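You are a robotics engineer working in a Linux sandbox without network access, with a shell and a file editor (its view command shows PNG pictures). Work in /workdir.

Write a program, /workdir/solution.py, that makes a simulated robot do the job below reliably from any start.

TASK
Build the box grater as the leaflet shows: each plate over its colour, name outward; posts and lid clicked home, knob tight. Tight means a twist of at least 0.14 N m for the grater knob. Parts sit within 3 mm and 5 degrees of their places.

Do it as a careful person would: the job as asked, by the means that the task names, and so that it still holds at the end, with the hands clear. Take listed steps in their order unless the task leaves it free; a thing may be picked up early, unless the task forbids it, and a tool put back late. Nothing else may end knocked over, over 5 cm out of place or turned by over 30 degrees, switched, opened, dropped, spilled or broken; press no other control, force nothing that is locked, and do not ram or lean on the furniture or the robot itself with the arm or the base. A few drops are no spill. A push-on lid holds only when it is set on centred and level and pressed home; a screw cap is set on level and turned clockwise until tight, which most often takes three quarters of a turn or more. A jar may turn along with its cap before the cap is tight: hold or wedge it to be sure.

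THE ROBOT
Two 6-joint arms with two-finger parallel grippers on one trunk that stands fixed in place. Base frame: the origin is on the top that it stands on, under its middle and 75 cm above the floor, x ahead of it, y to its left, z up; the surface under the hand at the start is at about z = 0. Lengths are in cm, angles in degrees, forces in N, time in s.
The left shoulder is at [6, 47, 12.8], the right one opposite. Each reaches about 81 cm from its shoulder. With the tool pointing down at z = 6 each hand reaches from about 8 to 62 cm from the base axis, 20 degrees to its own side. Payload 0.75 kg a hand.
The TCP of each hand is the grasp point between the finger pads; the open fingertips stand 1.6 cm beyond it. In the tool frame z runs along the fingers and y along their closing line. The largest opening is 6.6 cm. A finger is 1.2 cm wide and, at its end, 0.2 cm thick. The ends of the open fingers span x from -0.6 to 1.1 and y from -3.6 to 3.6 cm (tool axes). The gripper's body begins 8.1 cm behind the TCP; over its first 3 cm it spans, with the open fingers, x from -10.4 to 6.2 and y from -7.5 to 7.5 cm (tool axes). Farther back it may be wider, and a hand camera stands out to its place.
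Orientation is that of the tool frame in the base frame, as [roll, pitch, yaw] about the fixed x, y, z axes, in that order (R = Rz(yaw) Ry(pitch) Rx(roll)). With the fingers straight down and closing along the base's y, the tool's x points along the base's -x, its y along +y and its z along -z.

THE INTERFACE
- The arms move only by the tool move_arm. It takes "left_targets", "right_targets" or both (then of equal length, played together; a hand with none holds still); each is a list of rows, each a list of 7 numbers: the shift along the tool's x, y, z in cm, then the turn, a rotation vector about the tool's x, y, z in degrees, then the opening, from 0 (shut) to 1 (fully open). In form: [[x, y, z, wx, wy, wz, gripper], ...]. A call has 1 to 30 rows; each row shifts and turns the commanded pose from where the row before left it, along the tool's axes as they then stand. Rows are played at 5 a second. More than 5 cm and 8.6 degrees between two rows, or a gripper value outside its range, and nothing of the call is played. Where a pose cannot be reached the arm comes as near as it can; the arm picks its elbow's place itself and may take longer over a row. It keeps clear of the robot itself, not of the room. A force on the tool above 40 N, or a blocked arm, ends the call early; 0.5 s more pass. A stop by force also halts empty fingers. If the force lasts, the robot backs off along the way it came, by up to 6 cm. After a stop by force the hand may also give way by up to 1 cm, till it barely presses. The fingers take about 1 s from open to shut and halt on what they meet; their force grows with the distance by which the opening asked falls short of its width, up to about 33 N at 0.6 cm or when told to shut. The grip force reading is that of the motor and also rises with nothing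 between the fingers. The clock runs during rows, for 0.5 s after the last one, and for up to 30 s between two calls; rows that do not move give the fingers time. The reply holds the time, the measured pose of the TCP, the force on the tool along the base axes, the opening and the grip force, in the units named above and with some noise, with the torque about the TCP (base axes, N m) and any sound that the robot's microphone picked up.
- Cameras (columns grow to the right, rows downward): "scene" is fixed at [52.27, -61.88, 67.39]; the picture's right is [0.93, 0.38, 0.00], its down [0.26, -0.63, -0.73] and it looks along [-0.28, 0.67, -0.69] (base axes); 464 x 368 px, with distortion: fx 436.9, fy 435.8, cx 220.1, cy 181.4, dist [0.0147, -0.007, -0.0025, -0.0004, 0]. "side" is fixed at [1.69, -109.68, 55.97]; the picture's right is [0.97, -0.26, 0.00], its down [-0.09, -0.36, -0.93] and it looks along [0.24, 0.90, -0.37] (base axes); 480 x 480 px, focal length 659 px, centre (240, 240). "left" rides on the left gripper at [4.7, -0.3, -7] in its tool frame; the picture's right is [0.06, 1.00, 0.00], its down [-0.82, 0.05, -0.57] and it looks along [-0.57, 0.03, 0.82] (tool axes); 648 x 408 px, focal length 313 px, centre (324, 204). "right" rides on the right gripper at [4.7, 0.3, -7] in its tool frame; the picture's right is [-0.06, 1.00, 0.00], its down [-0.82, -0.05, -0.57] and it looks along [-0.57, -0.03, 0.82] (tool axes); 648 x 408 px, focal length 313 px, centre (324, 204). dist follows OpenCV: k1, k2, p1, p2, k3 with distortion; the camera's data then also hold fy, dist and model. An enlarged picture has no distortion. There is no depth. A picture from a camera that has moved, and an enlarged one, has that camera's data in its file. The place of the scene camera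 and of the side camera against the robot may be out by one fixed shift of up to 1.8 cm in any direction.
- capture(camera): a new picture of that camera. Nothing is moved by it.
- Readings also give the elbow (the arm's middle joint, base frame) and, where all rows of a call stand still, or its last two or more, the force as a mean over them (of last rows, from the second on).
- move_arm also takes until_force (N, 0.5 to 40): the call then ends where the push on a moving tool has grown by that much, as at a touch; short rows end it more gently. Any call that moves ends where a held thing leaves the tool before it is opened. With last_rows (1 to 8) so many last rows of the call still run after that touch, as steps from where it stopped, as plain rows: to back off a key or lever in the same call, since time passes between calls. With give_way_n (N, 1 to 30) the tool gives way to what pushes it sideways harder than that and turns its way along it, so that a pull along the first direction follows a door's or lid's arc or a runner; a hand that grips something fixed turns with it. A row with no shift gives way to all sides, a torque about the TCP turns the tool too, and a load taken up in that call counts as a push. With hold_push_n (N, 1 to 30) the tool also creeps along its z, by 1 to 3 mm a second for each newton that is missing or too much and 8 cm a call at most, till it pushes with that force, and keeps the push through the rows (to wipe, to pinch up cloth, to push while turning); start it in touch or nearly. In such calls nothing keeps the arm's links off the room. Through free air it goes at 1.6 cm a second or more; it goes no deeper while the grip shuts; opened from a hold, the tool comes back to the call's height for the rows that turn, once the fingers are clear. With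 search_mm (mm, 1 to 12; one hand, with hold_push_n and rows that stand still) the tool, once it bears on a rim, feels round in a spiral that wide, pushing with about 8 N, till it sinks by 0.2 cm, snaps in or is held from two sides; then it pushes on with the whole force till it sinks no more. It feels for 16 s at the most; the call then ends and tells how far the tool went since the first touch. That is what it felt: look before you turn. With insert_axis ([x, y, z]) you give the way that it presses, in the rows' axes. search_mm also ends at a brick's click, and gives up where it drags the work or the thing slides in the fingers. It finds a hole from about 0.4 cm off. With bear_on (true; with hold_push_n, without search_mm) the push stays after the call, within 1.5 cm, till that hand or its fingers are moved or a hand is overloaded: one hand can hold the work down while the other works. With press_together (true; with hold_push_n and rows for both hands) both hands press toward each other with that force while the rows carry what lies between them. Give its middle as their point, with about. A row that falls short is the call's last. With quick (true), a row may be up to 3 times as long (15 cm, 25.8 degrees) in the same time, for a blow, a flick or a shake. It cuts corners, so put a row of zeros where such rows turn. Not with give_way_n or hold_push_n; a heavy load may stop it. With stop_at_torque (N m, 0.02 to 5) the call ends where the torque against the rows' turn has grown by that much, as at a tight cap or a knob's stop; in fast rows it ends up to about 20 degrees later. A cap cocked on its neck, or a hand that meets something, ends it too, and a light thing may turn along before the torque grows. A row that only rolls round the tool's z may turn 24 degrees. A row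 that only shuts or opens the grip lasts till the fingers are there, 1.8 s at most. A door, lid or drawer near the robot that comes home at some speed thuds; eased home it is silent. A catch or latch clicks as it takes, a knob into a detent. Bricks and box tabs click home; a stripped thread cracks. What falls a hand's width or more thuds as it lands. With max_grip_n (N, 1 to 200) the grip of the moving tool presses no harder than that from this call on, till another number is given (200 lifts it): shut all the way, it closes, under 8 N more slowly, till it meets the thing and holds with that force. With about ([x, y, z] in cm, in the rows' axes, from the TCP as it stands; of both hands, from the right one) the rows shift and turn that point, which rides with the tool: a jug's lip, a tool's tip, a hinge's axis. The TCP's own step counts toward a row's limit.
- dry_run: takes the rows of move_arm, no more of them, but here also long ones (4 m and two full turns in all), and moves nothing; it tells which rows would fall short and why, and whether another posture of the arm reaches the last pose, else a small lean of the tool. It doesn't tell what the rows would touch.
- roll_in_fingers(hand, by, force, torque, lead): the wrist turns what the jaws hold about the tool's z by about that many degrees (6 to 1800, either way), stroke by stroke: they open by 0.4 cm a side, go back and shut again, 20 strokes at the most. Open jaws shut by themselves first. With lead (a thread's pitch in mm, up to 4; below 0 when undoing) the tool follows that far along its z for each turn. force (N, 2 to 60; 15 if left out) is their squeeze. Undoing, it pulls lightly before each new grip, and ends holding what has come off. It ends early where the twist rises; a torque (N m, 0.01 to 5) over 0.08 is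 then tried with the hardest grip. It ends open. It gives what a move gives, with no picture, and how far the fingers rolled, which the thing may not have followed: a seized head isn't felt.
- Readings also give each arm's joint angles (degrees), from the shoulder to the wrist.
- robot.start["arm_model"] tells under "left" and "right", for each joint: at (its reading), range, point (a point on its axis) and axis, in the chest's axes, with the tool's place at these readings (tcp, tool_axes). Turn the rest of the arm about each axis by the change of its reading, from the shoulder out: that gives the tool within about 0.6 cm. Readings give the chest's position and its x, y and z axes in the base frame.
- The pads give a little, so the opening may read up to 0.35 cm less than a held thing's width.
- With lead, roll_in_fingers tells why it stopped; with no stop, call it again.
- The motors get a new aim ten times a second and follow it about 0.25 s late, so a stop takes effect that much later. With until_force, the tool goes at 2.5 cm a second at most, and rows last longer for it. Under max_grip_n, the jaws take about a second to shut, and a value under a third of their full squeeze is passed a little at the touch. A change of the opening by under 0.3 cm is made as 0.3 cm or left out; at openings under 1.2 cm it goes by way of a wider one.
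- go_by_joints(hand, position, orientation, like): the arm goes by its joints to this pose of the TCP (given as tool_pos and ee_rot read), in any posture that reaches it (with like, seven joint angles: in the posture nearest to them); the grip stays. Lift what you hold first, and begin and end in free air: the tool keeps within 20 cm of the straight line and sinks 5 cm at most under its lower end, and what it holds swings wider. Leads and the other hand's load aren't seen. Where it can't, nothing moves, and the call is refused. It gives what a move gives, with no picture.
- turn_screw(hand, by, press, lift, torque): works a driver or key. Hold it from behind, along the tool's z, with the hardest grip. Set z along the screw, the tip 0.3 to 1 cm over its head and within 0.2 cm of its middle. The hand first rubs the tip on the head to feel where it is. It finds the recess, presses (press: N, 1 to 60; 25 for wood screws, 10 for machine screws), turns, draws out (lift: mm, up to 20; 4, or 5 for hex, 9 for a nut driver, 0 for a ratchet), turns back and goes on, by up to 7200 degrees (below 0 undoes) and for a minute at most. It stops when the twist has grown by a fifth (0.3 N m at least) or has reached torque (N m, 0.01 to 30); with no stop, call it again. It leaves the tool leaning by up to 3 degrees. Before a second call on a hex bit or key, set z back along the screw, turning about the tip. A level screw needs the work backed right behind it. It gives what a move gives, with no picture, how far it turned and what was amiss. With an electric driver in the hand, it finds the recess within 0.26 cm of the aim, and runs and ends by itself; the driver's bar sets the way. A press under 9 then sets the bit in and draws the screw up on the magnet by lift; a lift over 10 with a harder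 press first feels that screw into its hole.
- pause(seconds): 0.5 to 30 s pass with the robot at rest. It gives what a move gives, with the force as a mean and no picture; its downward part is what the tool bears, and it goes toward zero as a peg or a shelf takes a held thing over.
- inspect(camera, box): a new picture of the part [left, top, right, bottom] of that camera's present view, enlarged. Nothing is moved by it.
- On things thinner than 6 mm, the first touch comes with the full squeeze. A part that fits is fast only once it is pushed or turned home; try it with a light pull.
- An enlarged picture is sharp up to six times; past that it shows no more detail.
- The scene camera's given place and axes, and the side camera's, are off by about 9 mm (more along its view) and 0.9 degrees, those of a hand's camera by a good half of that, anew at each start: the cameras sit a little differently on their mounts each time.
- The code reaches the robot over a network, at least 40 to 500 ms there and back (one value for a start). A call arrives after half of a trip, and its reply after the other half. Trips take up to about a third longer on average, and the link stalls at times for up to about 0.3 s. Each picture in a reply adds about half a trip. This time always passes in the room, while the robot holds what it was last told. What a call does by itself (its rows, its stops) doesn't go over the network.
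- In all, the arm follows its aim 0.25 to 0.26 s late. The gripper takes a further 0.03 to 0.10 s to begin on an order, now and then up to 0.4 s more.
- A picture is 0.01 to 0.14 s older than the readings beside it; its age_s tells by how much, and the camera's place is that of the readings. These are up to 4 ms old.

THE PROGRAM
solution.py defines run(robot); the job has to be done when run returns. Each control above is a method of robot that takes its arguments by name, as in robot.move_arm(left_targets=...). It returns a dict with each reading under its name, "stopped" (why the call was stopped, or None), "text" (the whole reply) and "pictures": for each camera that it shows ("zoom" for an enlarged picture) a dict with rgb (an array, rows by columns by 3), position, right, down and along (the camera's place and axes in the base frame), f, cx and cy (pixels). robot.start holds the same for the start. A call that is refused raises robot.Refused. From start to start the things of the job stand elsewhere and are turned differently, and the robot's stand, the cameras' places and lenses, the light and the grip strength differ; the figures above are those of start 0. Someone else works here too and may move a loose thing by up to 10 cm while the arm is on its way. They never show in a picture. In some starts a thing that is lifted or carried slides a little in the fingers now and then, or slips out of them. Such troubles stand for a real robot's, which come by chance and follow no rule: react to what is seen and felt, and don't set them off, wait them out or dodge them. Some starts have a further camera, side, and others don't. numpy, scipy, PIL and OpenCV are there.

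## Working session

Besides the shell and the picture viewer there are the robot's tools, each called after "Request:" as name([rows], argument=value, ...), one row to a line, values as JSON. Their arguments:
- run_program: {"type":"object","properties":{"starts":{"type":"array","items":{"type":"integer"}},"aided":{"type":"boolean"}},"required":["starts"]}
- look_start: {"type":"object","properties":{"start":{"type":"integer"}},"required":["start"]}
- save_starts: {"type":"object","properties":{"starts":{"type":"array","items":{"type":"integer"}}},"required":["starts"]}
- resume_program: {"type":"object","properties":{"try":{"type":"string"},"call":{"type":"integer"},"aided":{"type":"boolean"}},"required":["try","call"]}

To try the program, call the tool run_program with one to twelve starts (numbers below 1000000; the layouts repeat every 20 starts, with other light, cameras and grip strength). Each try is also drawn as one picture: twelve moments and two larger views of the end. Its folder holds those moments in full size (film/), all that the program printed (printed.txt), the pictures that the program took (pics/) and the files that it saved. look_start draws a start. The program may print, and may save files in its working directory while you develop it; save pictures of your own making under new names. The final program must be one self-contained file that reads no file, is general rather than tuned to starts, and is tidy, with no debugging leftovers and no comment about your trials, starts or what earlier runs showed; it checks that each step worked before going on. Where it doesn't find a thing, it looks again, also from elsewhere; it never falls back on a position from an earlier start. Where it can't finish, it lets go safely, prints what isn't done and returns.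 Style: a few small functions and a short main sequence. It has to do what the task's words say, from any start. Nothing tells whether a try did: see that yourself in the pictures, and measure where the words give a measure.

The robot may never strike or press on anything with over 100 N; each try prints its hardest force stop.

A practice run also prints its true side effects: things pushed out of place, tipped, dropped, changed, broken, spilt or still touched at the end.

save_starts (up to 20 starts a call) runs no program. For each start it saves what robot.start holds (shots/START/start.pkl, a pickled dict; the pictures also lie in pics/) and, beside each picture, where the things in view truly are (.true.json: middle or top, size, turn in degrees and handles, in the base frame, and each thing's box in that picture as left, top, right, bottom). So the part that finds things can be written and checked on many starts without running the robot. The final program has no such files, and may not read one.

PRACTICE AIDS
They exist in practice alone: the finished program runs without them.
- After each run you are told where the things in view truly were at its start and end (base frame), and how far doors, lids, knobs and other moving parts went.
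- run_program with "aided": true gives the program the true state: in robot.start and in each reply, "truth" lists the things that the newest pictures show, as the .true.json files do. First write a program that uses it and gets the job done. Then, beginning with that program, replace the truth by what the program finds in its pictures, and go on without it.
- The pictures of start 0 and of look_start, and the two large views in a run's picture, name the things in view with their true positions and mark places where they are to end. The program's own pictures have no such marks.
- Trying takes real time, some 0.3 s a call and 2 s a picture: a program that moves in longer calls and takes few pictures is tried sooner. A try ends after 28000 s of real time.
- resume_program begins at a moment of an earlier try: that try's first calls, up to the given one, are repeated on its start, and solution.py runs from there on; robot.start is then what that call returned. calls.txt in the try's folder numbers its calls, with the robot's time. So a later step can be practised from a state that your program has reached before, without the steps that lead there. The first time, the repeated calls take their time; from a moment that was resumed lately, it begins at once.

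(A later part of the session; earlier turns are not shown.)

```bash
cd /workdir; cat src/d_arms.py src/e_find.py
```

```text
# ---------------------------------------------------------------- the arms

LIMITS = np.array([[-20, 76], [-45, 69], [22, 148], [-174, 174], [8, 125], [-174, 174]])
STIFFNESS = np.array([1.3, 4.28, 4.06, 1.09, 1.6, .44])     # of the joints, N m a degree
DRAG = np.array([.3, .19, .18, .08, .07, .31])              # the lead, in degrees, that overcomes their friction
FINGERTIP = np.array([0, 0, 1.6])
FINGER = [(.3, .8, .9), (.7, -1, 1.2), (1.2, -3.5, 1.8), (1.4, -6.2, 2.2)]
PALM = [(x, y, -10.3, 2.8) for x in (3.6, -.5) for y in (-5, 0, 5)] + [
    (-4.5, 0, -10.5, 3.2), (-7.8, 0, -11, 3.4), (4.7, 0, -7.5, 1.3), (0, 0, -15, 4.5), (0, 0, -20, 4.5)]


def hand_balls(gap):
    return np.array([(0, side * (gap / 2 + y), z, r) for side in (-1, 1) for y, z, r in FINGER] + PALM)


def hand_solids(gap):
    sections = (1.6, -.7, .8, .3), (-3, -1.5, 1.8, 1.8), (-6.5, -2, 2.6, 3.4)
    fingers = [hull([(x, side * (gap / 2 + .2 + y), z) for z, *xs, thick in sections for x in xs for y in (0, thick)])
               for side in (-1, 1)]
    return fingers + [block(3.3, 7.5, -14, -8.3, .7), block(4.5, 3, -14, -8.1, -6), block(4, 4, -24, -12)]


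def camera_pose(picture):
    T = pose(picture['position'])
    T[:3, :3] = Rotation.from_matrix(np.column_stack([picture[k] for k in ('right', 'down', 'along')])).as_matrix()
    return T


def bounded(aims):
    return np.clip(aims, -174.7, LIMITS[:, 1] + .7)


class Arm:
    """One arm. Its joints are soft, so the motors are aimed beyond them to bear weight, friction and pushes."""

    def __init__(self, robot, side, sounds):
        self.robot, self.side, self.sign, self.sounds = robot, side, 1 if side == 'right' else -1, sounds
        self.shoulder = np.array([6, -47 * self.sign, 12.8])
        self.zero, self.bias, self.push = np.zeros(6), np.zeros(6), ZERO
        self.jaw, self.part, self.width, self.mate, self.aim = 1.0, None, 0, None, None
        self.take(robot.start)
        self.mount = self.given_mount = inv(self.T) @ camera_pose(robot.start['pictures'][side])

    def links(self, q):
        """The poses of the elbow, the wrist and the tool."""
        elbow = spin(self.sign * q[0], self.shoulder) @ pose(turn=[0, q[1], 0]) @ pose([5.95, 0, 30], [0, q[2], 0])
        wrist = elbow @ spin(self.sign * q[3], [0, 0, 30]) @ pose(turn=[0, q[4], 0])
        return elbow, wrist, wrist @ spin(self.sign * q[5], [0, 0, 19.98])

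    def tool(self, q):
        return self.links(q)[2]

    def joints(self, T):
        """The joint angles for a pose of the tool, or None."""
        x, y, z = T[:3, 3] - 19.98 * T[:3, 2] - self.shoulder
        upper, crook = np.hypot(5.95, 30), np.arctan2(5.95, 30)
        cosine = (x * x + y * y + z * z - upper ** 2 - 900) / (60 * upper)
        if abs(cosine) > 1:
            return None
        bend = np.arccos(cosine)
        rise = np.arctan2(np.hypot(x, y), z) - np.arctan2(30 * np.sin(bend), upper + 30 * cosine)
        q = np.degrees([np.arctan2(y, x), rise - crook, bend + crook])
        M = (rot([0, 0, q[0]]) @ rot([0, q[1] + q[2], 0])).T @ T[:3, :3]
        wrist = np.arctan2([M[1, 2], np.hypot(M[0, 2], M[1, 2]), M[2, 1]], [M[0, 2], M[2, 2], -M[2, 0]])
        return np.concatenate([q, np.degrees(wrist)]) * [self.sign, 1, 1, self.sign, 1, self.sign]

    def slack(self, q):
        """How far, in degrees, the motors keep from where the arm stops being useful."""
        if q is None:
            return -99
        aim = q - self.zero + self.bias
        return (np.minimum(aim - LIMITS[:, 0], LIMITS[:, 1] - aim) * [2, 1, 1, 1, 1, 1]).min()

    def sag(self, q, force=ZERO, tip=ZERO):
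        """How far the motors' aims must lie beyond the joints to bear the arm and push with the tip."""
        def energy(q):
            elbow, wrist, T = self.links(q)
            return 4.87 * elbow[2, 3] + 8.03 * wrist[2, 3] + 52.2 * T[2, 2] - 6.3 * T[2, 0] + apply(T, tip) @ force
        return np.array([energy(q + d) - energy(q - d) for d in .05 * np.eye(6)]) * 5.73 / STIFFNESS

    def take(self, reply):
        T = pose(reply[self.side + '_tool_pos'])
        T[:3, :3] = Rotation.from_euler('xyz', reply[self.side + '_ee_rot'], degrees=True).as_matrix()
        q = self.joints(T)
        self.read = np.delete(reply[self.side + '_joint angles'], 2) if q is None else q
        self.gap, self.twist = reply[self.side + '_opening'], reply[self.side + '_torque'][2]
        self.sounds.update(re.findall('snap|pop', ' '.join(re.findall('^heard.*', reply['text'], re.M))))

    @property
    def q(self):
        return self.read + self.zero

    @property
    def T(self):
        return self.tool(self.q)

    def balls(self, q, gap=None):
        """Balls that cover the hand, the arm and the load; with a gap, those of the empty hand so far open."""
        elbow, wrist, T = self.links(q)
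        crook = apply(elbow @ pose(turn=[0, -q[2], 0]), [-5.95, 0, 0])
        arm = np.r_[np.linspace(wrist[:3, 3], elbow[:3, 3], 6), np.linspace(crook, self.shoulder, 6)[:3]]
        load = [moved(self.part.balls, T @ self.part.held)] if self.part and not gap else []
        return np.vstack([moved(hand_balls(gap or max(self.gap, 6.6 * self.jaw)), T), np.c_[arm, [4] * 9], *load])

    def sync(self):
        """Gives the motors an aim that is known: the one that keeps the arm where it is."""
        aim = bounded(self.read + self.sag(self.read) + self.bias)
        T = self.tool(aim)
        self.take(self.robot.go_by_joints(hand=self.side, position=T[:3, 3].tolist(), orientation=Rotation.from_matrix(
            T[:3, :3]).as_euler('xyz', degrees=True).tolist()))
        self.aim, self.push = aim, ZERO

    def play(self, rows, **how):
        for k in range(0, len(rows), 30):
            targets = [[*map(float, row), self.jaw] for row in rows[k:k + 30]]
            reply = self.robot.move_arm(**{self.side + '_targets': targets}, **how)
            self.take(reply)
            if reply['stopped'] or 'out of reach' in reply['text']:
                self.aim = None
                raise Trouble(reply['stopped'] or 'the arm fell short')

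    def follow(self, path, forces=None, tip=ZERO):
        """Goes through joint angles, a row each. With forces it ends pushing, else at rest."""
        if any(q is None for q in path):
            raise Trouble('out of reach')
        if self.aim is None:
            self.sync()
        at, aims, rows = self.q, [self.aim], []
        for k, q in enumerate(path):
            way = np.sign(q - at) * (abs(q - at) > .04)
            at, sag = np.where(way, q, at), self.sag(q, ZERO if forces is None else forces[k], tip)
            calm = q - self.zero + self.bias + sag
            aims.append(calm + way * (DRAG + .46 * abs(sag)))
        aims = bounded(aims + [aims[-1]] * 2 + [calm] * (forces is None))
        poses = [self.tool(q) for q in aims]
        for A, B in zip(poses, poses[1:]):
            step = unpose(inv(A) @ B)
            steps = [A, *between(A, B, int(max(norm(step[:3]) / 4.8, norm(step[3:]) / 8.4)) + 1)]
            rows += [unpose(inv(P) @ Q) for P, Q in zip(steps, steps[1:])]
        self.play(rows)
        self.aim, self.push = aims[-1], ZERO if forces is None else forces[-1]
        if forces is None:
            self.bias = self.bias + .25 * np.clip(path[-1] - self.q, -.5, .5) * abs(way)

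    def line(self, T, pace=1.5):
        """Goes straight toward a pose, as far as the arm reaches."""
        step, least = unpose(inv(self.T) @ T), min(-3, self.slack(self.q) - 1)
        path = map(self.joints, between(self.T, T, int(max(norm(step[:3]), norm(step[3:]) / 3) / pace) + 1))
        self.follow(list(takewhile(lambda q: self.slack(q) > least, path)) or [self.q])

    def settle(self, T, tip=ZERO, within=(.12, .12, .12)):
        """Goes to a pose and corrects until the tip is there."""
        if self.slack(self.joints(T)) < -3:
            raise Trouble('out of reach')
        for _ in range(8):
            self.line(T)
            if norm((apply(T, tip) - apply(self.T, tip)) / within) < 1:
                break

    def guide(self, steps, tip=ZERO):
        """Moves in contact. Each step is a pose, the force with which the tip pushes there, and a count of rows."""
        path, forces, at = [], [self.push], self.T
        for T, force, n in steps:
            path += [self.joints(P @ pose(-tip)) for P in between(at @ pose(tip), T @ pose(tip), n)]
            forces += list(np.linspace(forces[-1], force, n + 1)[1:])
            at = T
        self.follow(path, forces[1:], tip)

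    def relax(self):
        self.guide([(self.T, ZERO, 3)])

    def roll(self, angle, pace, **how):
        """Turns the last joint alone to an angle, so many degrees a row."""
        turn = angle - self.aim[5]
        rows = int(abs(turn) / pace) + 1
        self.play([[0, 0, 0, 0, 0, self.sign * turn / rows]] * rows, **how)
        self.aim[5] = angle

    def grip(self, gap):
        self.jaw = min(1.0, gap / 6.6)
        self.play([np.zeros(6)])

    def snap(self, points=None, margin=15):
        """A picture of the hand's camera, enlarged around the points if some are given."""
        if points is None:
            picture = self.robot.capture(camera=self.side)['pictures'][self.side]
        else:
            x, middle = apply(inv(self.T @ self.mount), points), np.array([324, 204])
            u = x[:, :2] / np.maximum(x[:, 2:], 1) * 313 + middle
            half = middle * np.clip(max((np.ptp(u, axis=0) / 2 + margin) / middle), 1 / 6, 1)
            centre = np.clip((u.min(0) + u.max(0)) / 2, half, 2 * middle - half)
            box = [int(v) for v in (*(centre - half), *(centre + half))]
            picture = self.robot.inspect(camera=self.side, box=box)['pictures']['zoom']
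        q = self.joints(camera_pose(picture) @ inv(self.given_mount))
        self.read = self.read if q is None else q
        hands = [s for arm in (self, self.mate) for s in placed(hand_solids(arm.gap), arm.T)]
        return View(picture, self.T @ self.mount, hands)


class Cell:
    """Both arms, what is known to stand around them, and the ways between."""

    def __init__(self, robot):
        self.sounds = set()
        self.arms = self.left, self.right = Arm(robot, 'left', self.sounds), Arm(robot, 'right', self.sounds)
        self.left.mate, self.right.mate = self.right, self.left
        self.room = [block(200, 200, -50, 0), block(5, 5, 0, 100, -1), block(200, 20, 0, 200, 0, 78.5)]
        self.room += [s for arm in self.arms for s in placed([drum(10, -13, -10), drum(6, -10, 2)], pose(arm.shoulder))]
        self.fixtures = [block(22, 45, 0, 17, 36, -5), block(20, 60, 0, 27, 70)]     # unseen yet
        self.grater, self.leaflet, self.boards, self.tops = new_base(), new_leaflet(), [], []
        self.parts = [self.grater]

    def obstacles(self, but=None):
        standing = [p for p in self.parts if p.T is not None and p is not but]
        return self.room + self.fixtures + [s for p in standing for s in placed(p.shape.bulk, p.T)]

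    def screens(self, but=None):
        standing = [p for p in self.parts if p.T is not None and p is not but]
        return self.boards + [s for p in standing for s in placed(p.shape.solids, p.T)]

    def gauge(self, arm):
        """A function that tells how clear of everything the arm is at given joint angles."""
        solids, mate = self.obstacles(), arm.mate.balls(arm.mate.q)

        def clearance(q):
            balls = arm.balls(q)
            return min(room(balls, solids), apart(balls, mate) - 1)
        return clearance

    def route(self, arm, T):
        """Joint angles, close together, along a free way to the pose."""
        start, goal, clearance, rng = arm.q, arm.joints(T), self.gauge(arm), np.random.default_rng(1)
        if arm.slack(goal) < 0 or clearance(goal) < -.3:
            raise Trouble('no room for the hand')
        ends = [(q, clearance(q) - .3) for q in (start, goal)]

        def leg(a, b):
            return list(np.linspace(a, b, int((abs(a - b) * [1, 1, .8, .5, .5, .3]).max() / 1.5) + 2)[1:])

        def free(path, need):
            return all(clearance(q) >= min(need, *(c + need * abs(q - end).max() / 15 for end, c in ends))
                       for q in rng.permutation(path))

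        def detour(q, need, k):
            P = arm.tool(q)
            for _ in range(20):
                shift = rng.normal(0, min(k / 3, 5), 3) + [0, 0, rng.uniform(0, min(3 + 2 * k, 18))]
                via = arm.joints(pose(shift) @ P @ pose([0, 0, -rng.uniform(0, min(k, 12))], rng.normal(0, k / 2, 3)))
                if arm.slack(via) > 0 and free(leg(q, via), need):
                    return via
            return q

        for need in (2, 1, .4):
            outs, ins = [start], [goal]
            for k in range(1, 25):
                for a, b in [(a, ins[-1]) for a in outs] + [(outs[-1], b) for b in ins[:-1]]:
                    if free(leg(a, b), need):
                        return [start] + leg(start, a) + leg(a, b) + leg(b, goal)
                outs.append(detour(start, need, k))
                ins.append(detour(goal, need, k))
        raise Trouble('no free way')

    def travel(self, arm, T):
        path = np.array(self.route(arm, T))
        poses = [arm.tool(q) for q in path]
        steps = np.array([unpose(inv(A) @ B) for A, B in zip(poses, poses[1:])])
        way = np.r_[0, np.cumsum(np.maximum(norm(steps[:, :3], axis=1), norm(steps[:, 3:], axis=1) / 2.2) + 1e-6)]
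        rows = np.arange(1, int(way[-1] / 2.8) + 3)
        done = np.cumsum(np.minimum(3, np.minimum(rows, rows[::-1])))
        arm.follow(np.column_stack([np.interp(done / done[-1] * way[-1], way, angles) for angles in path.T]))

    def park(self, arm):
        T = hand([33, -31 * arm.sign, 31], 180 + 25 * arm.sign, 15)
        if norm(arm.T[:3, 3] - T[:3, 3]) > 2:
            self.travel(arm, T)

    def look(self, arm, points, azimuth, tilt, distance, at=None, margin=15):
        """Moves a camera as near as can be to that view of the points, and takes the picture."""
        arm.jaw, places = 1.0, []
        clearance, screens = self.gauge(arm), self.obstacles(at)[1:] + placed(hand_solids(arm.mate.gap), arm.mate.T)
        options = lattice(range(-90, 91, 10), range(-40, 21, 10), (-4, 0, 3, 6, 10))
        for cost, (swing, lean, farther) in sorted(zip((abs(options) / [15, 12, 4]).sum(1), options.tolist())):
            if len(places) > 3 and cost > min(places)[0] + 1:
                break
            sight = apply(arm.mount, [0, -min(6.5, .3 * (distance + farther)), .96 * (distance + farther)])
            T = hand(points.mean(0), azimuth + swing, tilt + lean) @ pose(-sight)
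            if arm.slack(arm.joints(T)) > 3 and clearance(arm.joints(T)) > 2:
                places.append((cost + 12 * hidden(points, (T @ arm.mount)[:3, 3], screens, .1).mean(), len(places), T))
        if not places:
            raise Trouble('no place to look from')
        self.travel(arm, min(places)[2])
        return arm.snap(points, margin)

    def ease(self, arm, poses, gap, solids):
        """How comfortably, up to 2, the hand takes these poses among the solids; not at all below 0."""
        path = [arm.joints(T) for T in poses]
        reach = min(2, min(map(arm.slack, path)) / 10)
        space = min(2, *(room(arm.balls(q, gap), solids) + .3 for q in path)) if reach > -.5 else -5
        return 2 * reach * space / (reach + space) if min(reach, space) > 0 else min(reach, space)


# ---------------------------------------------------------------- finding things

TABLE = lattice([19, 41], [-44, -22, 0, 22, 44], [0])      # spots whose views cover what the arms can reach


def match(cell, part, views, T, spread):
    return fit(part.shape, views, T, doubt(spread, pose(part.middle)), cell.screens(part))


def lose(part, reason):
    part.last, part.T = part.T, None
    raise Trouble(reason)


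def twins(cell, part):
    """The solids of the other parts that look the same, loose or built in."""
    loose = [p for p in cell.parts if p.name == part.name and p is not part and p.T is not None]
    built = placed(cell.grater.shape.bulk[1:], cell.grater.T) if part.shape is POST else []
    return built + [s for p in loose for s in placed(p.shape.bulk, p.T)]


def find(cell, part, view, spot, reach=14, count=6, also=()):
    """The part's pose where the picture shows it around a spot, else None."""
    free = view.unscreened(twins(cell, part))
    spread = [.5, .5, .5, 3, 3, 4] if part.last is None else [.8, .8, .8, 6, 6, 6]
    fits = [match(cell, part, [view], T, spread) for T in [*also, *guesses(part, view, free, spot, reach, count)]]
    score, k = max((f.share * min(1, f.count / 30) * tint(part, view, free, f.T), k) for k, f in enumerate(fits))
    return fits[k].T if score > .25 else None


def confirm(cell, part, view, spread=(.5, .5, .4, 2, 2, 3), share=.65):
    """Takes the part's pose anew from a picture that should show it."""
    seen = match(cell, part, [view], part.T, spread)
    if seen.share < share:
        lose(part, f'the {part.name} is not where it was')
    part.T = seen.T


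def free_arm(cell, spot):
    """The nearest empty hand; the other one makes room for it."""
    arm = min((a for a in cell.arms if not a.part), key=lambda a: norm(a.shoulder - spot))
    cell.park(arm.mate)
    return arm


def examine(cell, arm, part, T):
    """Takes a closer look at a part that seems to be at that pose, and a second one at a plate that shows no name."""
    middle, part.T, found = apply(T, part.middle), T, None
    with suppress(Trouble):
        for swing in (45, 130):
            view = cell.look(arm, apply(T, part.shape.edges[:, 0]), 180 + swing * arm.sign, 20, 28, part, 25)
            T = find(cell, part, view, middle, 6, 4, [T])
            if T is None or norm(apply(T, part.middle) - middle) > 3.5:
                break
            part.T, named = name_forward(view, T) if part.shape is PLATE else (T, True)
            confirm(cell, part, view, [.2, .2, .2, 1, 1, 1], .65 if abs(T[2, 2]) > .98 else .8)
            found = lift(part.T, max(0, -apply(part.T, part.shape.edges)[..., 2].min()))
            if named:
                break
    part.T = found


def search(cell, parts, middle):
    """Looks for the parts around a spot, then all over the table."""
    for spot in [np.array([*middle[:2], 0]), *sorted(TABLE, key=lambda spot: norm(spot - middle))]:
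        missing = [part for part in parts if part.T is None]
        if not missing:
            return
        arm = free_arm(cell, spot)
        with suppress(Trouble):
            view = cell.look(arm, spot + lattice([-9, 9], [-9, 9], [2]), 180 + 30 * arm.sign, 0, 44, margin=300)
            for part in missing:
                T = find(cell, part, view, spot)
                if T is not None:
                    examine(cell, free_arm(cell, T[:3, 3]), part, T)
    for part in parts:
        if part.T is None:
            raise Trouble(f'the {part.name} is not to be found')


def find_again(cell, part):
    """Looks for a part that has gone missing, first where it was."""
    examine(cell, free_arm(cell, part.last[:3, 3]), part, part.last)
    search(cell, [part], apply(part.last, part.middle))


def find_leaflet(cell):
    """Finds just where the leaflet stands, which leaves the hands more room; whether it was seen."""
    leaflet, spot = cell.leaflet, cell.grater.T[:3, 3] + [20, 0, 0]
    view = cell.look(free_arm(cell, spot), spot + lattice([0, 6], [-20, 20], [8]), 180, 30, 45, margin=300)
    leaflet.T = find(cell, leaflet, view, spot, 22)
    if leaflet.T is not None:
        cell.fixtures = cell.boards + placed(LEAFLET.bulk, flat(leaflet.T))
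    return leaflet.T is not None


def calibrate(cell):
    """Both hands look at the base from all sides, which tells how their joints and cameras are really set."""
    base, sights = cell.grater, []
    for arm, views in ((cell.right, [(170, 0), (150, 15), (225, 25), (285, 25), (310, 5), (240, -5)]),
                       (cell.left, [(150, 15), (110, 40), (75, 45), (40, 20), (95, 5)])):
        cell.park(arm.mate)
        for azimuth, tilt in views:
            view = cell.look(arm, apply(base.T, base.balls[:, :3]), azimuth, tilt, 31, base, 30)
            T = find(cell, base, view, base.T[:3, 3], 5, 2)
            seen = match(cell, base, [view], base.T if T is None else T, [.2, .2, .4, 2, 2, 2])
            if seen.share > .8:
                weight = np.linalg.cholesky(inv(seen.cov + doubt([.03, .03, .03, .06, .06, .06]))).T
                sights.append((cell.arms.index(arm), arm.read, inv(view.C) @ seen.T, weight))

    def misfit(x):
        settings, B = x[3:].reshape(2, 4, 3), spin(x[2], [*x[:2], 0])
        eyes = [cell.arms[k].tool(q + settings[k, :2].ravel()) @ cell.arms[k].given_mount @ pose(*settings[k, 2:])
                for k, q, _, _ in sights]
        return np.concatenate([x[3:] / np.tile([1, .4, .4, 2, 2, 3] + [.4] * 6, 2)]
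                              + [weight @ unpose(inv(eye @ T) @ B) for eye, (_, _, T, weight) in zip(eyes, sights)])

    best = least_squares(misfit, np.r_[unpose(base.T)[[0, 1, 5]], np.zeros(24)], loss='soft_l1', f_scale=2)
    if (abs(best.fun[24:]).reshape(-1, 6).max(1) < 8).sum() < 9:
        lose(base, 'the views of the base do not agree')
    for arm, settings in zip(cell.arms, best.x[3:].reshape(2, 4, 3)):
        arm.zero, arm.mount = settings[:2].ravel(), arm.given_mount @ pose(*settings[2:])
    base.T = spin(best.x[2], [*best.x[:2], 0])


def find_base(cell):
    search(cell, [cell.grater], (cell.left.T + cell.right.T)[:3, 3] / 2)
    cell.grater.T = flat(cell.grater.T)
    calibrate(cell)


def survey(cell):
    """Finds the parts to either side of the base, and from them the boards and the leaflet's stand."""
    middle = cell.grater.T[:3, 3]
    rack, lid, knob = new_post_rack(), new_lid(), new_knob()
    plates = {colour: new_plate(colour) for colour in SIDES}
    cell.parts, cell.boards = [cell.grater, rack, lid, knob, *plates.values()], []
    search(cell, [rack, lid], middle + [2, 22, 0])
    search(cell, [knob], middle + [2, 34, 0])
    cell.boards = [block(40, 20, 0, 2.8, middle[0], middle[1] - 28)]      # the plates' feet are hidden in their rack
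    search(cell, plates.values(), middle + [2, -18, 0])
    row = flat(plates['blue'].T)
    row[:2, 3] = np.mean([plate.T[:2, 3] for plate in plates.values()], 0)
    cell.boards = (placed([block(11.5, 5, 0, 2.8), block(13, 12, 0, .8, 0, 4)], row)
                   + placed([block(2, 10, 0, 2.8), block(13, 12, 0, .8, -8.5)], flat(rack.T)))
    cell.fixtures = cell.boards + [np.vstack([block(30, 60, 0, 27, 70), [-.81, 0, .59, .81 * (rack.T[0, 3] + 5.5)]])]
    posts = [new_post() for _ in POST_SLOTS]
    for post, slot in zip(posts, POST_SLOTS):
        post.T = flat(rack.T) @ slot
    cell.parts[1:2] = posts
    return posts, plates, lid, knob
```

```bash
cd /workdir; cat src/f_job.py
```

```text
# ---------------------------------------------------------------- handling

def comfort(cell, arm, part, held, way):
    """How comfortably a hand that holds the part so takes it along the way, and with which of its symmetries."""
    solids, gap = cell.obstacles(part), min(6.6, part.grasps[0].width + 1.5)
    paths = [[T @ turn @ inv(held) for T in way] for turn in part.turns]
    ease, k = max((cell.ease(arm, [back(path[0], 2), *path], gap, solids), k) for k, path in enumerate(paths))
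    return ease, part.turns[k]


def best_grasp(cell, part, at, holds, way=None):
    """The ease, the arm and the grasp that take the part at a pose, and along the way if one is given."""
    solids, choices = cell.obstacles(part), []
    for arm, (rank, grasp) in product(cell.arms, enumerate(holds)):
        T = at @ grasp.T
        ease = cell.ease(arm, [T, back(T, 5), lift(T, 3)], min(6.6, grasp.width + 2), solids)
        if ease > 0 and way:
            ease = min(ease, comfort(cell, arm, part, inv(grasp.T), way)[0])
        choices.append((ease * (1 - .3 * rank / len(holds)) * .5 ** part.tried.count(id(grasp)), arm, grasp))
    return max(choices, key=first)


def take(cell, arm, part, grasp):
    """Looks once more from close by, and closes the fingers on the part."""
    arm.grip(grasp.width + 2.4)
    cell.travel(arm, back(part.T @ grasp.T, 5))
    confirm(cell, part, arm.snap())
    arm.line(back(part.T @ grasp.T, 2))
    arm.settle(part.T @ grasp.T, within=.18)
    arm.grip(0)
    if abs(arm.gap - grasp.width) > min(.5, .7 * grasp.width):
        lose(part, f'the fingers missed the {part.name}')
    arm.part, arm.width, part.held, part.T = part, arm.gap, inv(arm.T) @ part.T, None


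def rise(cell, arm):
    """Lifts the held part straight up until it is clear of everything."""
    balls, solids = moved(arm.part.balls, arm.T @ arm.part.held), cell.obstacles()
    height = next((h for h in range(2, 20) if room(balls + [0, 0, h, 0], solids) > .5), 4)
    arm.line(lift(arm.T, height), .7)


def release(arm):
    part, arm.part = arm.part, None
    part.T = arm.T @ part.held
    arm.relax()
    arm.grip(arm.gap + 2.2)
    arm.line(back(arm.T, 5))


def set_down(cell, arm):
    """Lowers the held part onto the table where there is most room, and lets go."""
    balls, clearance = arm.balls(arm.q), cell.gauge(arm)
    low = pose([*-arm.T[:2, 3], -.3 - (balls[:, 2] - balls[:, 3]).min()]) @ arm.T
    spots = [pose(spot) @ low for spot in lattice(range(16, 46, 3), range(-45, 46, 3), [0])]
    spots = [T for T in spots if min(arm.slack(arm.joints(lift(T, h))) for h in (0, 3)) > 0]
    T = max(spots, key=lambda T: clearance(arm.joints(lift(T, 3))), default=arm.T)
    cell.travel(arm, lift(T, 3))
    arm.line(T, .7)
    release(arm)


def held_fit(cell, arm, views, spread):
    """Fits the held part to the views; it may have slid or pivoted between the fingers."""
    def trial(pivot, slid):
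        T, cov = arm.T @ pose(turn=[0, pivot, 0]) @ part.held, doubt(np.hypot(spread, slid), inv(part.held))
        seen = fit(part.shape, views, T, cov, cell.screens())
        return seen.count * (seen.share - .75) - 2 * np.any(slid) - abs(pivot) / 30, seen

    part = arm.part
    trials = [trial(0, 0)]
    if trials[0][1].share < .97:
        trials += [trial(pivot, [1, 0, 1, 1, 6, 1]) for pivot in (0, -15, 15, -30, 30)]
    seen = max(trials, key=first)[1]
    if seen.share < .55:
        raise Trouble(f'the {part.name} is not seen well')
    part.held = inv(arm.T) @ seen.T


def measure(cell, arm):
    held_fit(cell, arm, [arm.snap()], [.25, .08, .25, .5, 2, .5])


def meeting(cell, giver, part, way):
    """Where the part can pass to the other hand: the giver's pose there, and the taker's grasp."""
    taker, solids, best = giver.mate, cell.obstacles(), (0, None, None)
    load = moved(hand_balls(giver.gap), inv(part.held))
    spares = [(apart(load, moved(hand_balls(g.width + 2), g.T)) + 1, g) for g in part.grasps + part.spares]
    holds = [(min(ease, comfort(cell, taker, part, inv(g.T), way)[0]), g) for ease, g in spares[:len(part.grasps)]]
    holds = holds if max(holds, key=first)[0] > 0 else spares[len(part.grasps):]
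    points = lattice([30, 38], [-6, 6], [30])
    for point, azimuth, tilt, roll in product(points, (-30, 0, 30), (30, 60, 90), range(0, 360, 45)):
        T = hand(point, azimuth - 90 * giver.sign, tilt) @ spin(roll)
        given = cell.ease(giver, [T], giver.gap, solids)
        for ease, grasp in holds:
            if min(given, ease) > best[0]:
                G = T @ part.held @ grasp.T
                ease = min(given, ease, cell.ease(taker, [G, back(G, 5)], 6.6, solids))
                best = (ease, T, grasp) if ease > best[0] else best
    return best[1:]


def hand_over(cell, giver, part, way):
    T, grasp = meeting(cell, giver, part, way)
    if grasp is None:
        raise Trouble(f'the {part.name} cannot be passed on')
    cell.travel(giver, T)
    measure(cell, giver)
    part.T, giver.part = giver.T @ part.held, None
    try:
        take(cell, giver.mate, part, grasp)
    except Trouble:
        giver.part, part.T = part, None
        raise
    giver.grip(giver.gap + 2.2)
    giver.line(back(giver.T, 6))
    cell.park(giver)


def best_poke(cell, arms, points, tilts, shun=()):
    """The ease, the arm and the pose of the handiest way to set shut fingers on one of the points."""
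    solids = cell.obstacles() + list(shun)
    poses = [(arm, hand(point, azimuth, tilt) @ pose(-FINGERTIP))
             for tilt, arm, point, azimuth in product(tilts, arms, points, range(0, 360, 20))]
    return max(((cell.ease(arm, [lift(T, 1), lift(T, 3)], .1, solids), arm, T) for arm, T in poses), key=first)


def hover(cell, arm, T):
    """Brings shut fingers just over a pose."""
    cell.park(arm.mate)
    arm.grip(0)
    cell.travel(arm, lift(T, 3))
    arm.settle(lift(T, 1.2), within=.2)


def shove(cell, part):
    """Pushes a part that no hand can take toward where one can, with the fingertips set beside it."""
    middle, balls, solids = apply(part.T, part.middle), moved(part.balls, part.T), cell.obstacles(part)
    floor, choices = apply(part.T, part.shape.edges)[..., 2].min(), []
    for way in (apply(spin(a), [1, 0, 0]) for a in range(0, 360, 30)):
        behind = next(p for p in middle - np.outer(np.arange(1, 12, .4), way)
                      if room(np.array([[*p, 1.4]]), placed(part.shape.bulk, part.T)) > 0)
        ease, arm, T = best_poke(cell, cell.arms, [[*behind[:2], floor]], (0, 20, -20, 40, -40))
        if ease > 0 and all(room(moved(balls, pose(k * way)), solids) > room(balls, solids) - .8 for k in (2, 4, 6)):
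            gain = best_grasp(cell, part, pose(6 * way) @ part.T, part.grasps + part.spares)[0]
            choices.append((gain - norm(middle + 6 * way - TABLE.mean(0)) / 30, arm, T, way))
    if choices:
        _, arm, T, way = max(choices, key=first)
        hover(cell, arm, T)
        part.last, part.T = pose(6 * way) @ part.T, None
        arm.guide([(T, 2 * DOWN, 3), (pose(7.5 * way) @ T, 2 * DOWN + 2 * way, 15)], FINGERTIP)
        arm.line(lift(pose(-way) @ arm.T, 4))
        raise Trouble(f'the {part.name} has been pushed into the open')
    lose(part, f'no hand can take the {part.name}')


def choose(cell, part, way):
    """An arm and a grasp that can take the part along the way, else any that can lift it."""
    for holds, path in (part.grasps, way), (part.spares + part.grasps, None):
        ease, arm, grasp = best_grasp(cell, part, part.T, holds, path)
        if ease > 0:
            part.tried.append(id(grasp))
            return arm, grasp
    if cell.leaflet.T is None and find_leaflet(cell):
        return choose(cell, part, way)
    shove(cell, part)


def fetch(cell, part, way):
    """Gets the part into a hand that can take it along the way, and returns that arm."""
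    if part.T is not None:
        arm, grasp = choose(cell, part, way)
        cell.park(arm.mate)
        take(cell, arm, part, grasp)
        part.tried.clear()
        rise(cell, arm)
    for _ in range(3):
        arm = next(arm for arm in cell.arms if arm.part is part)
        if abs(arm.width - part.grasps[0].width) < .5 and comfort(cell, arm, part, part.held, way)[0] > -.3:
            return arm
        hand_over(cell, arm, part, way)
    raise Trouble(f'no hand can put the {part.name} in')


def watch(cell, arm, points, azimuth, tilt, distance):
    """A view of points on the grater, and the grater's pose in it."""
    view = cell.look(arm, points, azimuth, tilt, distance, cell.grater)
    load = placed(arm.mate.part.shape.solids, arm.mate.T @ arm.mate.part.held) if arm.mate.part else []
    seen = fit(cell.grater.shape, [view], cell.grater.T, doubt([.3, .3, .1, .3, .3, 1.5]), load)
    if seen.share < .55:
        lose(cell.grater, 'the base is not where it was')
    return view, seen.T


def align(cell, arm, mouth, site):
    """The other hand's camera measures where the grater stands and how the held part hangs over it."""
    grater = cell.grater
    sights = [watch(cell, arm.mate, apply(grater.T @ mouth, site.points), azimuth, site.tilt, site.distance)
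              for azimuth in {'left': (60, 130), 'right': (300, 215)}[arm.mate.side]]
    grater.T = flat(sights[0][1])
    for view, T in sights:
        view.C = grater.T @ inv(T) @ view.C
    held_fit(cell, arm, [view for view, _ in sights], [.3, .18, .3, .7, 2.5, .7])
    cell.park(arm.mate)


# ---------------------------------------------------------------- joining

def sunk(arm, mouth):
    return mouth[2, 3] - (arm.T @ arm.part.held)[2, 3]


def push(arm, steps):
    """Guides the held part through poses, each with a force and a count of rows."""
    arm.guide([(T @ inv(arm.part.held), force, rows) for T, force, rows in steps], arm.part.held[:3, 3])


def tap(arm, mouth, depth, need):
    """Lowers the held part level into its mouth, lightly, so that it stays on the rim if it is off."""
    for _ in range(3):
        arm.settle(lift(mouth, .3) @ inv(arm.part.held), arm.part.held[:3, 3], (.08, .08, .27))
        push(arm, [(lift(mouth, -.1), ZERO, 1), (lift(mouth, -depth), ZERO, 1)])
        if sunk(arm, mouth) > need:
            return
        arm.line(lift(mouth, .6) @ inv(arm.part.held))
    raise Trouble(f'the {arm.part.name} does not go in')


def press(arm, T, tip):
    """Presses down at the tip, harder step by step, until the click is heard."""
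    with suppress(Trouble):
        for force in (10, 16, 21, 25, 29):
            if 'snap' not in arm.sounds:
                arm.guide([(T, force * DOWN, 3)], tip)


def enter_post(cell, arm, mouth):
    """Dips the leaning post's low corner into the socket, draws it to that side and rights it."""
    def leaning(corner, gap, z, angle):
        at = mouth @ pose(corner * (.95 - gap) + [0, 0, z], np.cross(corner, DOWN) * angle)
        return at @ pose(-.9 * corner) @ inv(held)

    held, solids = arm.part.held, cell.obstacles()
    corner = max(lattice([-1, 1], [-1, 1], [0]),
                 key=lambda c: cell.ease(arm, [leaning(c, 0, z, 12) for z in (-.8, 1)], 1.8, solids))
    tip, side = apply(held, .9 * corner), mouth[:3, :3] @ corner
    arm.settle(leaning(corner, .3, .35, 11), tip, (.15, .15, .3))
    arm.guide([(leaning(corner, .3, -.3, 11), 1.5 * DOWN, 4),
               (leaning(corner, -.08, -.45, 11), .7 * side + DOWN, 5),
               (leaning(corner, 0, -.7, 3), .3 * side + 1.5 * DOWN, 5),
               (leaning(corner, .05, -1.2, 0), 3 * DOWN, 4)], tip)
    if sunk(arm, mouth) < .7:
        raise Trouble('the post does not go in')
    press(arm, lift(mouth, -1.7) @ inv(held), held[:3, 3])


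def enter_plate(cell, arm, mouth):
    tap(arm, mouth, .8, .5)
    for depth, force, rows in (2.5, 0, 4), (7, 0, 6), (13, 0, 8), (14.6, 2, 4):
        push(arm, [(lift(mouth, -depth), force * DOWN, rows)])
        if sunk(arm, mouth) < depth - .8:
            raise Trouble('the plate sticks')


def enter_lid(cell, arm, mouth):
    tap(arm, mouth, .8, .35)
    press(arm, lift(mouth, -.9) @ inv(arm.part.held), arm.part.held[:3, 3])


def enter_knob(cell, arm, mouth):
    tap(arm, mouth, .7, .22)
    push(arm, [(lift(mouth, -.8), 4 * DOWN, 2)])


def press_on(cell, top):
    _, arm, T = best_poke(cell, cell.arms, apply(cell.grater.T, [top]), (0, 20))
    hover(cell, arm, T)
    cell.sounds.discard('snap')
    press(arm, T, FINGERTIP)
    arm.line(lift(T, 4))


def click_home(cell, part, top):
    """Where the part slid in the fingers before it clicked, presses on its top."""
    if 'snap' not in cell.sounds:
        press_on(cell, top)
    if 'snap' not in cell.sounds:
        raise Trouble(f'the {part.name} does not click')


def twist_knob(cell, arm, knob):
    """One stroke on the knob; whether it came tight."""
    arm.roll(-168, 23)
    confirm(cell, knob, arm.snap(), [.3, .3, .1, .3, .3, .01])
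    arm.settle(arm.tool(np.r_[arm.joints(hand(knob.T[:3, 3] + [0, 0, 3], 180, 0))[:5], -168]))
    arm.grip(0)
    if abs(arm.gap - 4.7) > .4:
        lose(knob, 'the fingers missed the knob')
    arm.guide([(arm.T, 6 * DOWN, 2)])
    twists = []
    try:
        arm.roll(168, 12, stop_at_torque=.25)
    except Trouble:
        arm.guide([(arm.T, 6 * DOWN, 2)])
        while len(twists) < 8 and arm.aim[5] < 168 and sum(twist > .5 for twist in twists) < 2:
            arm.roll(arm.aim[5] + 3, 3)
            twists.append(arm.twist)
    arm.relax()
    arm.grip(6.6)
    return sum(twist > .5 for twist in twists) > 1


def tighten(cell, knob, top):
    """The left hand holds the lid down, clear of the right one, which screws the knob on."""
    arm, spots = cell.right, [apply(cell.grater.T @ spin(a), [4.5, 0, 17.95]) for a in SQUARE]
    sweep = placed([drum(4, 22.5, 31), drum(7, 27, 31), drum(12, 31, 60)], cell.grater.T)
    _, holder, T = best_poke(cell, [cell.left], spots, (70, -70, 62, -62), sweep)
    hover(cell, holder, T)
    holder.guide([(T, 4 * DOWN, 3), (T, 16 * DOWN, 4)], FINGERTIP)
    arm.jaw = 1.0
    cell.travel(arm, hand(knob.T[:3, 3] + [0, 0, 7], 235, 0))
    tight = any(twist_knob(cell, arm, knob) for _ in range(10))
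    arm.line(lift(arm.T, 4))
    holder.line(lift(back(T, 2), 2))
    confirm(cell, knob, arm.snap(), [.3, .3, .1, .3, .3, .01])
    if not tight or knob.T[2, 3] + 3.8 > top[2] + .35:
        raise Trouble('the knob does not come tight')


# How a part goes in and is made fast, how deep its seat lies under its mouth, and how the other hand looks at that.
Site = namedtuple('Site', 'enter fasten depth points tilt distance')
POST_SITE = Site(enter_post, click_home, 1.6, np.vstack([lattice([-1, 1], [-1, 1], [-1, 3]), [0, 0, 18]]), 25, 23)
PLATE_SITE = Site(enter_plate, None, 14.4, lattice([-1, 1], [-5, 5], [-2, 6]), 45, 22)
LID_SITE = Site(enter_lid, click_home, .75, lattice([-6, 6], [-6, 6], [-5, 3]), 30, 25)
KNOB_SITE = Site(enter_knob, tighten, 1.15, lattice([-4, 4], [-4, 4], [-3, 4]), 45, 18)


def press_again(cell):
    """Where a catch was heard to pop open, presses on all that stands out on top of the grater."""
    for top in cell.tops if 'pop' in cell.sounds else ():
        press_on(cell, top)
    cell.sounds.discard('pop')


def seated(part, T):
    """Whether the part is at that pose, or seems to have sunk below it."""
    off = apply(part.T, part.middle) - apply(T, part.middle)
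    return norm(off[:2]) < 1.5 and off[2] < 1.5 and part.T[2, 2] > .98


def astray(arm, T):
    """How far the held part is from a pose; five degrees count as a centimetre."""
    return norm(unpose(inv(T) @ arm.T @ arm.part.held) / [1, 1, 1, 5, 5, 5])


def insert(cell, part, seat, site):
    grater = cell.grater
    way = [lift(grater.T @ seat, h) for h in (0, site.depth / 2, site.depth + 3)]
    arm = fetch(cell, part, way)
    mouth = lift(seat, site.depth) @ comfort(cell, arm, part, part.held, way)[1]
    if astray(arm, grater.T @ mouth) > 4:
        cell.park(arm.mate)
        cell.travel(arm, lift(grater.T @ mouth, 3) @ inv(part.held))
    measure(cell, arm)
    arm.line(lift(grater.T @ mouth, 1) @ inv(part.held))
    align(cell, arm, mouth, site)
    if astray(arm, lift(grater.T @ mouth, 1)) > 1.3:
        raise Trouble(f'the {part.name} is not over its place')
    cell.sounds.discard('snap')
    site.enter(cell, arm, grater.T @ mouth)
    release(arm)
    confirm(cell, part, arm.snap())


def install(cell, part, seat, site):
    """Puts the part into its seat on the grater, sees that it is there, and makes it fast."""
    if part.T is None and all(arm.part is not part for arm in cell.arms):
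        home = cell.grater.T @ seat
        part.last = home if norm(part.last[:2, 3] - home[:2, 3]) < 1.5 else part.last
        find_again(cell, part)
    if part.T is None or not seated(part, cell.grater.T @ seat):
        insert(cell, part, seat, site)
    if not seated(part, cell.grater.T @ seat):
        raise Trouble(f'the {part.name} is not in its place')
    top = apply(seat, [0, 0, part.shape.edges[..., 2].max()])
    if site.fasten:
        site.fasten(cell, part, top)
        cell.tops = [other for other in cell.tops if other[2] > top[2] - 1] + [top]
    cell.parts.remove(part)
    cell.grater.shape = cell.grater.shape.plus(part.shape, seat)


# ---------------------------------------------------------------- the job

TRIES = 10
POST_SEATS = [pose([x, y, 1.4]) for y, x in product((-4.5, 4.5), repeat=2)]
PLATE_SEATS = {colour: spin(90 * SIDES.index(colour)) @ pose([4.5, 0, 3])
               for colour in ('blue', 'orange', 'yellow', 'red')}


def handiness(arm, B):
    """How well, in degrees of the joints, the arm reaches the plates' grooves and the knob on a base that stands so."""
    holds = [grasp.T for grasp in new_plate('red').grasps]
    tasks = [[[lift(B @ seat @ T, h) for h in (0, 17.4)] for T in holds] for seat in PLATE_SEATS.values()]
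    tasks.append([[hand(B[:3, 3] + [0, 0, z], 235, 0) for z in (22.5, 28)]])
    return min(max(min(arm.slack(arm.joints(T)) for T in way) for way in ways) for ways in tasks)


def place_base(cell):
    """Slides and turns the base a little, if the arm could not reach all its sides."""
    base, arm, solids = cell.grater, cell.right, cell.obstacles(cell.grater)
    places = [(pose([x, y, 0]) @ base.T @ spin(a), np.hypot(x, y) + a / 8)
              for x, y, a in product(range(-3, 4), np.arange(0, -3.6, -.5), range(0, 29, 7))]
    if handiness(arm, base.T) > 4:
        return
    goal = max((p for p in places if not p[1] or room(moved(base.balls, p[0]), cell.boards) > -.6),
               key=lambda p: min(8, handiness(arm, p[0])) - .3 * p[1])[0]
    way = base.T, lift(base.T, 5), goal
    grasp = max(base.grasps, key=lambda g: cell.ease(arm, [B @ g.T for B in way], 6, solids))
    cell.park(arm.mate)
    take(cell, arm, base, grasp)
    arm.line(lift(goal, .1) @ inv(base.held), .5)
    arm.settle(goal @ inv(base.held), base.held[:3, 3], .3)
    release(arm)
    base.last, base.T = flat(base.T), None
    find_again(cell, base)
    base.T = flat(base.T)


def clear_hands(cell):
    """After trouble: notes what has been lost and gets the hands into the open."""
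    for arm in cell.arms:
        part = arm.part
        if part and arm.gap < .6 * arm.width:
            part.last, arm.part = flat(arm.T @ part.held), None
        if arm.part is cell.grater:
            release(arm)
        elif arm.part:
            rise(cell, arm)
        elif cell.gauge(arm)(arm.q) < 1 or arm.jaw == 0:
            arm.grip(max(arm.gap + 2, 4))
            arm.line(back(arm.T, 5))


def recover(cell):
    clear_hands(cell)
    if cell.grater.T is None and cell.boards:
        find_again(cell, cell.grater)
        cell.grater.T = flat(cell.grater.T)


def attempt(cell, step, *args):
    """Does a step, going on from wherever a trouble left it."""
    for k in range(TRIES):
        try:
            if k:
                recover(cell)
            return step(cell, *args)
        except (Trouble, cell.left.robot.Refused) as trouble:
            reason = trouble
    raise Trouble(reason)


def build(cell):
    attempt(cell, find_base)
    posts, plates, lid, knob = attempt(cell, survey)
    attempt(cell, place_base)
    steps = ([(post, seat, POST_SITE) for post, seat in zip(posts, POST_SEATS)]
             + [(plates[colour], seat, PLATE_SITE) for colour, seat in PLATE_SEATS.items()]
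             + [(lid, pose([0, 0, 16.65]), LID_SITE), (knob, pose([0, 0, 19.8]), KNOB_SITE)])
    for step in steps:
        attempt(cell, install, *step)
        attempt(cell, press_again)


def run(robot):
    cell = Cell(robot)
    try:
        build(cell)
        print('The grater is built.')
    except Trouble as trouble:
        print(f'Stopped: {trouble}. Not done:', ', '.join(part.name for part in cell.parts[1:]) or 'everything')
        with suppress(Trouble, robot.Refused):
            clear_hands(cell)
    for arm in cell.arms:
        with suppress(Trouble, robot.Refused):
            if arm.part:
                set_down(cell, arm)
            cell.park(arm)
```

```bash
cd /workdir; cat dev/tum.py; cat dev/t22.py; cat dev/off.py; cat dev/build.py; ls runs* 2>/dev/null | tail -30; ls
```

```text
from off import *
def appeal(part, sights, R, middles):
    """For many turns and places of the part: how much of its colour and edges the pictures show there."""
    edges = part.shape.edges[np.linspace(0, len(part.shape.edges) - 1, 36).astype(int)] - part.middle
    points = np.einsum('nij,ekj->knei', R, edges, optimize=True) + middles[:, None]
    total = 0
    for view, lines, patch in sights:
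        a, b = view.pixel(points)
        run, centre = b - a, view.pixel(middles)[:, None]
        direction = np.rint(np.arctan2(run[..., 1], run[..., 0]) * 6 / np.pi).astype(int) % 6
        fill = ((a + b) / 2 - centre) * np.resize([.9, .5, .95, .75, .3], (36, 1))
        area = np.sqrt(abs(np.linalg.det(fill.transpose(0, 2, 1) @ fill)))
        length = norm(run, axis=2)
        total = total + (2 * (view.read(lines, (a + b) / 2, direction) * length).mean(1) / np.percentile(length.mean(1), 90)
                         + view.read(patch, centre + fill).mean(1) * area / np.percentile(area, 90))
    return total

def tumbles(part, views, frees, solids, spot, reach, count, N=30000):
    rng = np.random.default_rng(0)
    sights = [(v, v.lines() * free[..., None], (2 * cv2.GaussianBlur(cv2.dilate(v.colour(part.marks[0][1]), np.ones((5, 5))), (0, 0), 1.5) - 1) * free) for v, free in zip(views, frees)]
    R = Rotation.random(N, rng)
    body = part.balls[:, :3] - part.middle
    places = np.c_[spot[:2] + rng.uniform(-reach, reach, (N, 2)), rng.uniform(0, 3.5, N) - (R.as_matrix()[:, 2] @ part.shape.edges[::5, 0].T).min(1) + R.as_matrix()[:, 2] @ part.middle]
    for size in (1, .7, .5, .3, .2, .1, 0):
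        M = R.as_matrix()
        score = appeal(part, sights, M, places)
        keep = np.argsort(-score)[:1500]
        ends = (np.einsum('nij,ej->nei', M[keep], np.array([part.middle, [0, 0, 0]])) + places[keep, None]).reshape(-1, 6)
        _, k = np.unique(np.rint(ends / 1.5), axis=0, return_index=True)
        keep = keep[np.sort(k)][:200]
        if size:
            keep = np.repeat(keep, 25); noise = rng.normal(0, size, (len(keep), 6)) * (np.arange(len(keep)) % 25 > 0)[:, None]
            R, places = Rotation.from_rotvec(noise[:, 3:] * .15) * R[keep], places[keep] + noise[:, :3] * .8
    found, probes = [], np.vstack([ZERO, 2 * part.middle])
    for k in keep:
        T = np.eye(4); T[:3, :3] = M[k]; T[:3, 3] = places[k] - M[k] @ part.middle
        if len(found) < count and all(norm(apply(T, probes) - apply(o, probes)) > 2 for o, _ in found) and buried(part, T, solids) < .25:
            found.append((T, score[k]))
    return found, sights
def buried(part, T, solids):
    return np.mean([room(np.array([[*p, 0]]), solids) < -.4 for p in apply(T, part.balls[:, :3])])
def setup(run, step):
    cell, res = state(run, step)
    name = [l for l in open(glob.glob(f'/workdir/runs/{run}/log.txt')[0]) if f'STEP {step} ' in l][0].split('install ')[1].strip()
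    part = next(p for p in cell.parts if p.name == name); part.last, part.T = part.T, None
    return cell, part
def go(run, step, ns, spot, reach=7, count=6):
    cell, part = setup(run, step); views = [load(run, n) for n in ns]; t = time.process_time()
    solids = cell.room[:1] + cell.screens(part)
    found, sights = tumbles(part, views, [v.unscreened([]) for v in views], solids, np.array(spot, float), reach, count); t1 = time.process_time() - t
    out = []
    for T, s in found:
        for flip in (np.eye(4), pose(part.middle, [180, 0, 0]) @ pose(-part.middle))[:1 + (part.shape in (POST, PLATE))]:
            f = match(cell, part, views, T @ flip, [.4, .4, .4, 4, 4, 5])
            out.append((f, s, buried(part, f.T, solids), np.mean([tint(part, v, v.unscreened([]), f.T) for v in views])))
    ap = appeal(part, sights, np.array([o[0].T[:3, :3] for o in out]), np.array([apply(o[0].T, part.middle) for o in out]))
    order = np.argsort([-(o[0].share * a * (o[2] < .25)) for o, a in zip(out, ap)])
    print(run, part.name, ns, round(t1, 1), round(time.process_time() - t, 1))
    for k in order[:3]:
        f, s, b, ti = out[k]; print('   ', k, apply(f.T, part.middle), f.T[:3, 2], f'share {f.share:.2f} n {f.count} guess {s:.2f} after {ap[k]:.2f} bur {b:.2f} tint {ti:.2f}')
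    return [overlay(v, part.shape, out[order[0]][0].T, cell.screens(part)) for v in views]
if __name__ == '__main__':
    ims = []
    for a in [('059_start87', 9, (54, 55), (27, -38)), ('059_start80', 10, (66, 67), (32, -28)), ('059_start84', 8, (49, 50), (33, -17)), ('059_start77', 4, (40, 41), (39, 28)), ('059_start86', 6, (37, 68), (44, 14)), ('059_start76', 6, (39, 40), (47, 8))]:
        ims += go(*a)
    sheet(ims, 4, scale=.6)
"lists the views taken after each drop"
import re,glob,pickle
cases=[]
for f in sorted(glob.glob('/workdir/runs/05[4579]_*/log.txt')):
    run=f.split('/')[-2]; step=0; cur=None
    for l in open(f):
        m=re.search(r'STEP (\d+)',l)
        if m: step=int(m.group(1)); cur=None
        if 'dropped on purpose' in l or 'TROUBLE install' in l and 'held thing left' in l: cur=[run,step,None,[]]; cases.append(cur); continue
        if cur is None: continue
        m=re.search(r'find ([a-z ]+) (\d+) \[(.*?)\] (.*) [\d.]+$',l)
        if m and m.group(1) not in('leaflet','base'): cur[2]=m.group(1); cur[3].append((int(m.group(2)),[float(x) for x in m.group(3).split()]))
        if ' take ' in l or ' poke ' in l: cur=None
cases=[c for c in cases if c[3]]
for k,c in enumerate(cases): print(k,c[0],c[1],c[2],[(n,*[round(x) for x in s[:2]]) for n,s in c[3][:5]],len(c[3]))
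pickle.dump(cases,open('t22.pkl','wb'))
import sys; sys.path.insert(0,'/workdir/dev')
from main import *
import pickle,glob
np.set_printoptions(precision=2, suppress=True, linewidth=200)
def load(run,n):
    f=glob.glob(f'/workdir/runs/{run}/v{n:03d}.pkl')[0]; p,C,s=pickle.load(open(f,'rb')); p['rgb']=cv2.imdecode(p['rgb'],1); v=View(p,C,s); v.n=n; return v
def overlay(v, shape, T, others=(), im=None, col=(255,0,255)):
    im = np.ascontiguousarray(v.rgb[..., ::-1]) if im is None else im; E = visible(shape, v, T, others)
    for a, b in (v.pixel(apply(T, E)) * 16 if len(E) else []):
        cv2.line(im, tuple(a.astype(int)), tuple(b.astype(int)), col, 1, cv2.LINE_AA, 4)
    return im
def sheet(ims,cols=2,out='/workdir/dev/m1.png',scale=1):
    ims=[cv2.resize(i,(int(648*scale),int(408*scale)),interpolation=cv2.INTER_AREA) for i in ims]; ims+=[0*ims[0]]*(-len(ims)%cols)
    cv2.imwrite(out,np.vstack([np.hstack(ims[k:k+cols]) for k in range(0,len(ims),cols)]))
if __name__=='__main__':
    ims=[]
    for a in sys.argv[2:]:
        if ':' in a: run,a=a.split(':')
        o=sorted(glob.glob(f'/workdir/runs/{run}/o{int(a.rstrip("r")):03d}*.jpg')) if not a.endswith('r') else []
        ims+=[cv2.imread(f) for f in o] or [np.ascontiguousarray(load(run,int(a.rstrip('r'))).rgb[...,::-1])]
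    c=int(sys.argv[1]); sheet(ims,c,scale=min(1,2.4/c))
import types,time
_m=sys.modules['sol']=types.ModuleType('sol')
for _c in (Arm, Cell, Part, Shape, Grasp, Fit): setattr(_m,_c.__name__,_c)
def state(run,st):
    c=Cell.__new__(Cell); c.__dict__,res,n=pickle.load(open(glob.glob(f'/workdir/runs/{run}/s{st:02d}.pkl')[0],'rb'))
    for p in c.parts[1:]:
        new = new_plate(p.name.split()[0]) if 'plate' in p.name else new_post() if p.name == 'post' else new_lid() if p.name == 'lid' else new_knob()
        p.__dict__ = dict(new.__dict__, T=p.T, last=p.last, held=p.held)
    return c,res
"build.py [hooks] [extra files] [run:step] [tries=N]"
import glob,sys,os,re
text=''.join(open(f).read() for f in sorted(glob.glob('/workdir/src/*.py')))
open('/workdir/dev/main.py','w').write(text)
for f in sys.argv[1:]:
    if ':' in f:
        run,step=f.split(':'); run=os.path.basename(glob.glob(f'/workdir/runs/{run}')[0]); text+=f'_RESUME = ({run!r}, {step})\n'
        print(run,[l for l in open(f'/workdir/runs/{run}/log.txt') if f'STEP {step} ' in l])
    elif '=' in f: text,n=re.subn(r'^TRIES = \d+','TRIES = '+f.split('=')[1],text,flags=re.M); assert n==1
    else: text+=open('/workdir/dev/'+f+'.py').read()
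open('/workdir/solution.py','w').write(text); compile(text,'solution.py','exec'); print(text.count('\n'),'lines')
057_start0
057_start1
057_start13
057_start17
057_start19
057_start2
057_start25
057_start3
057_start4
057_start6
057_start8
057_start9
058_start13
058_start19
058_start47
058_start56
058_start58
058_start9
059_start76
059_start77
059_start78
059_start79
059_start80
059_start81
059_start82
059_start83
059_start84
059_start85
059_start86
059_start87
dev
pics
runs
shots
solution.py
src
start0
```

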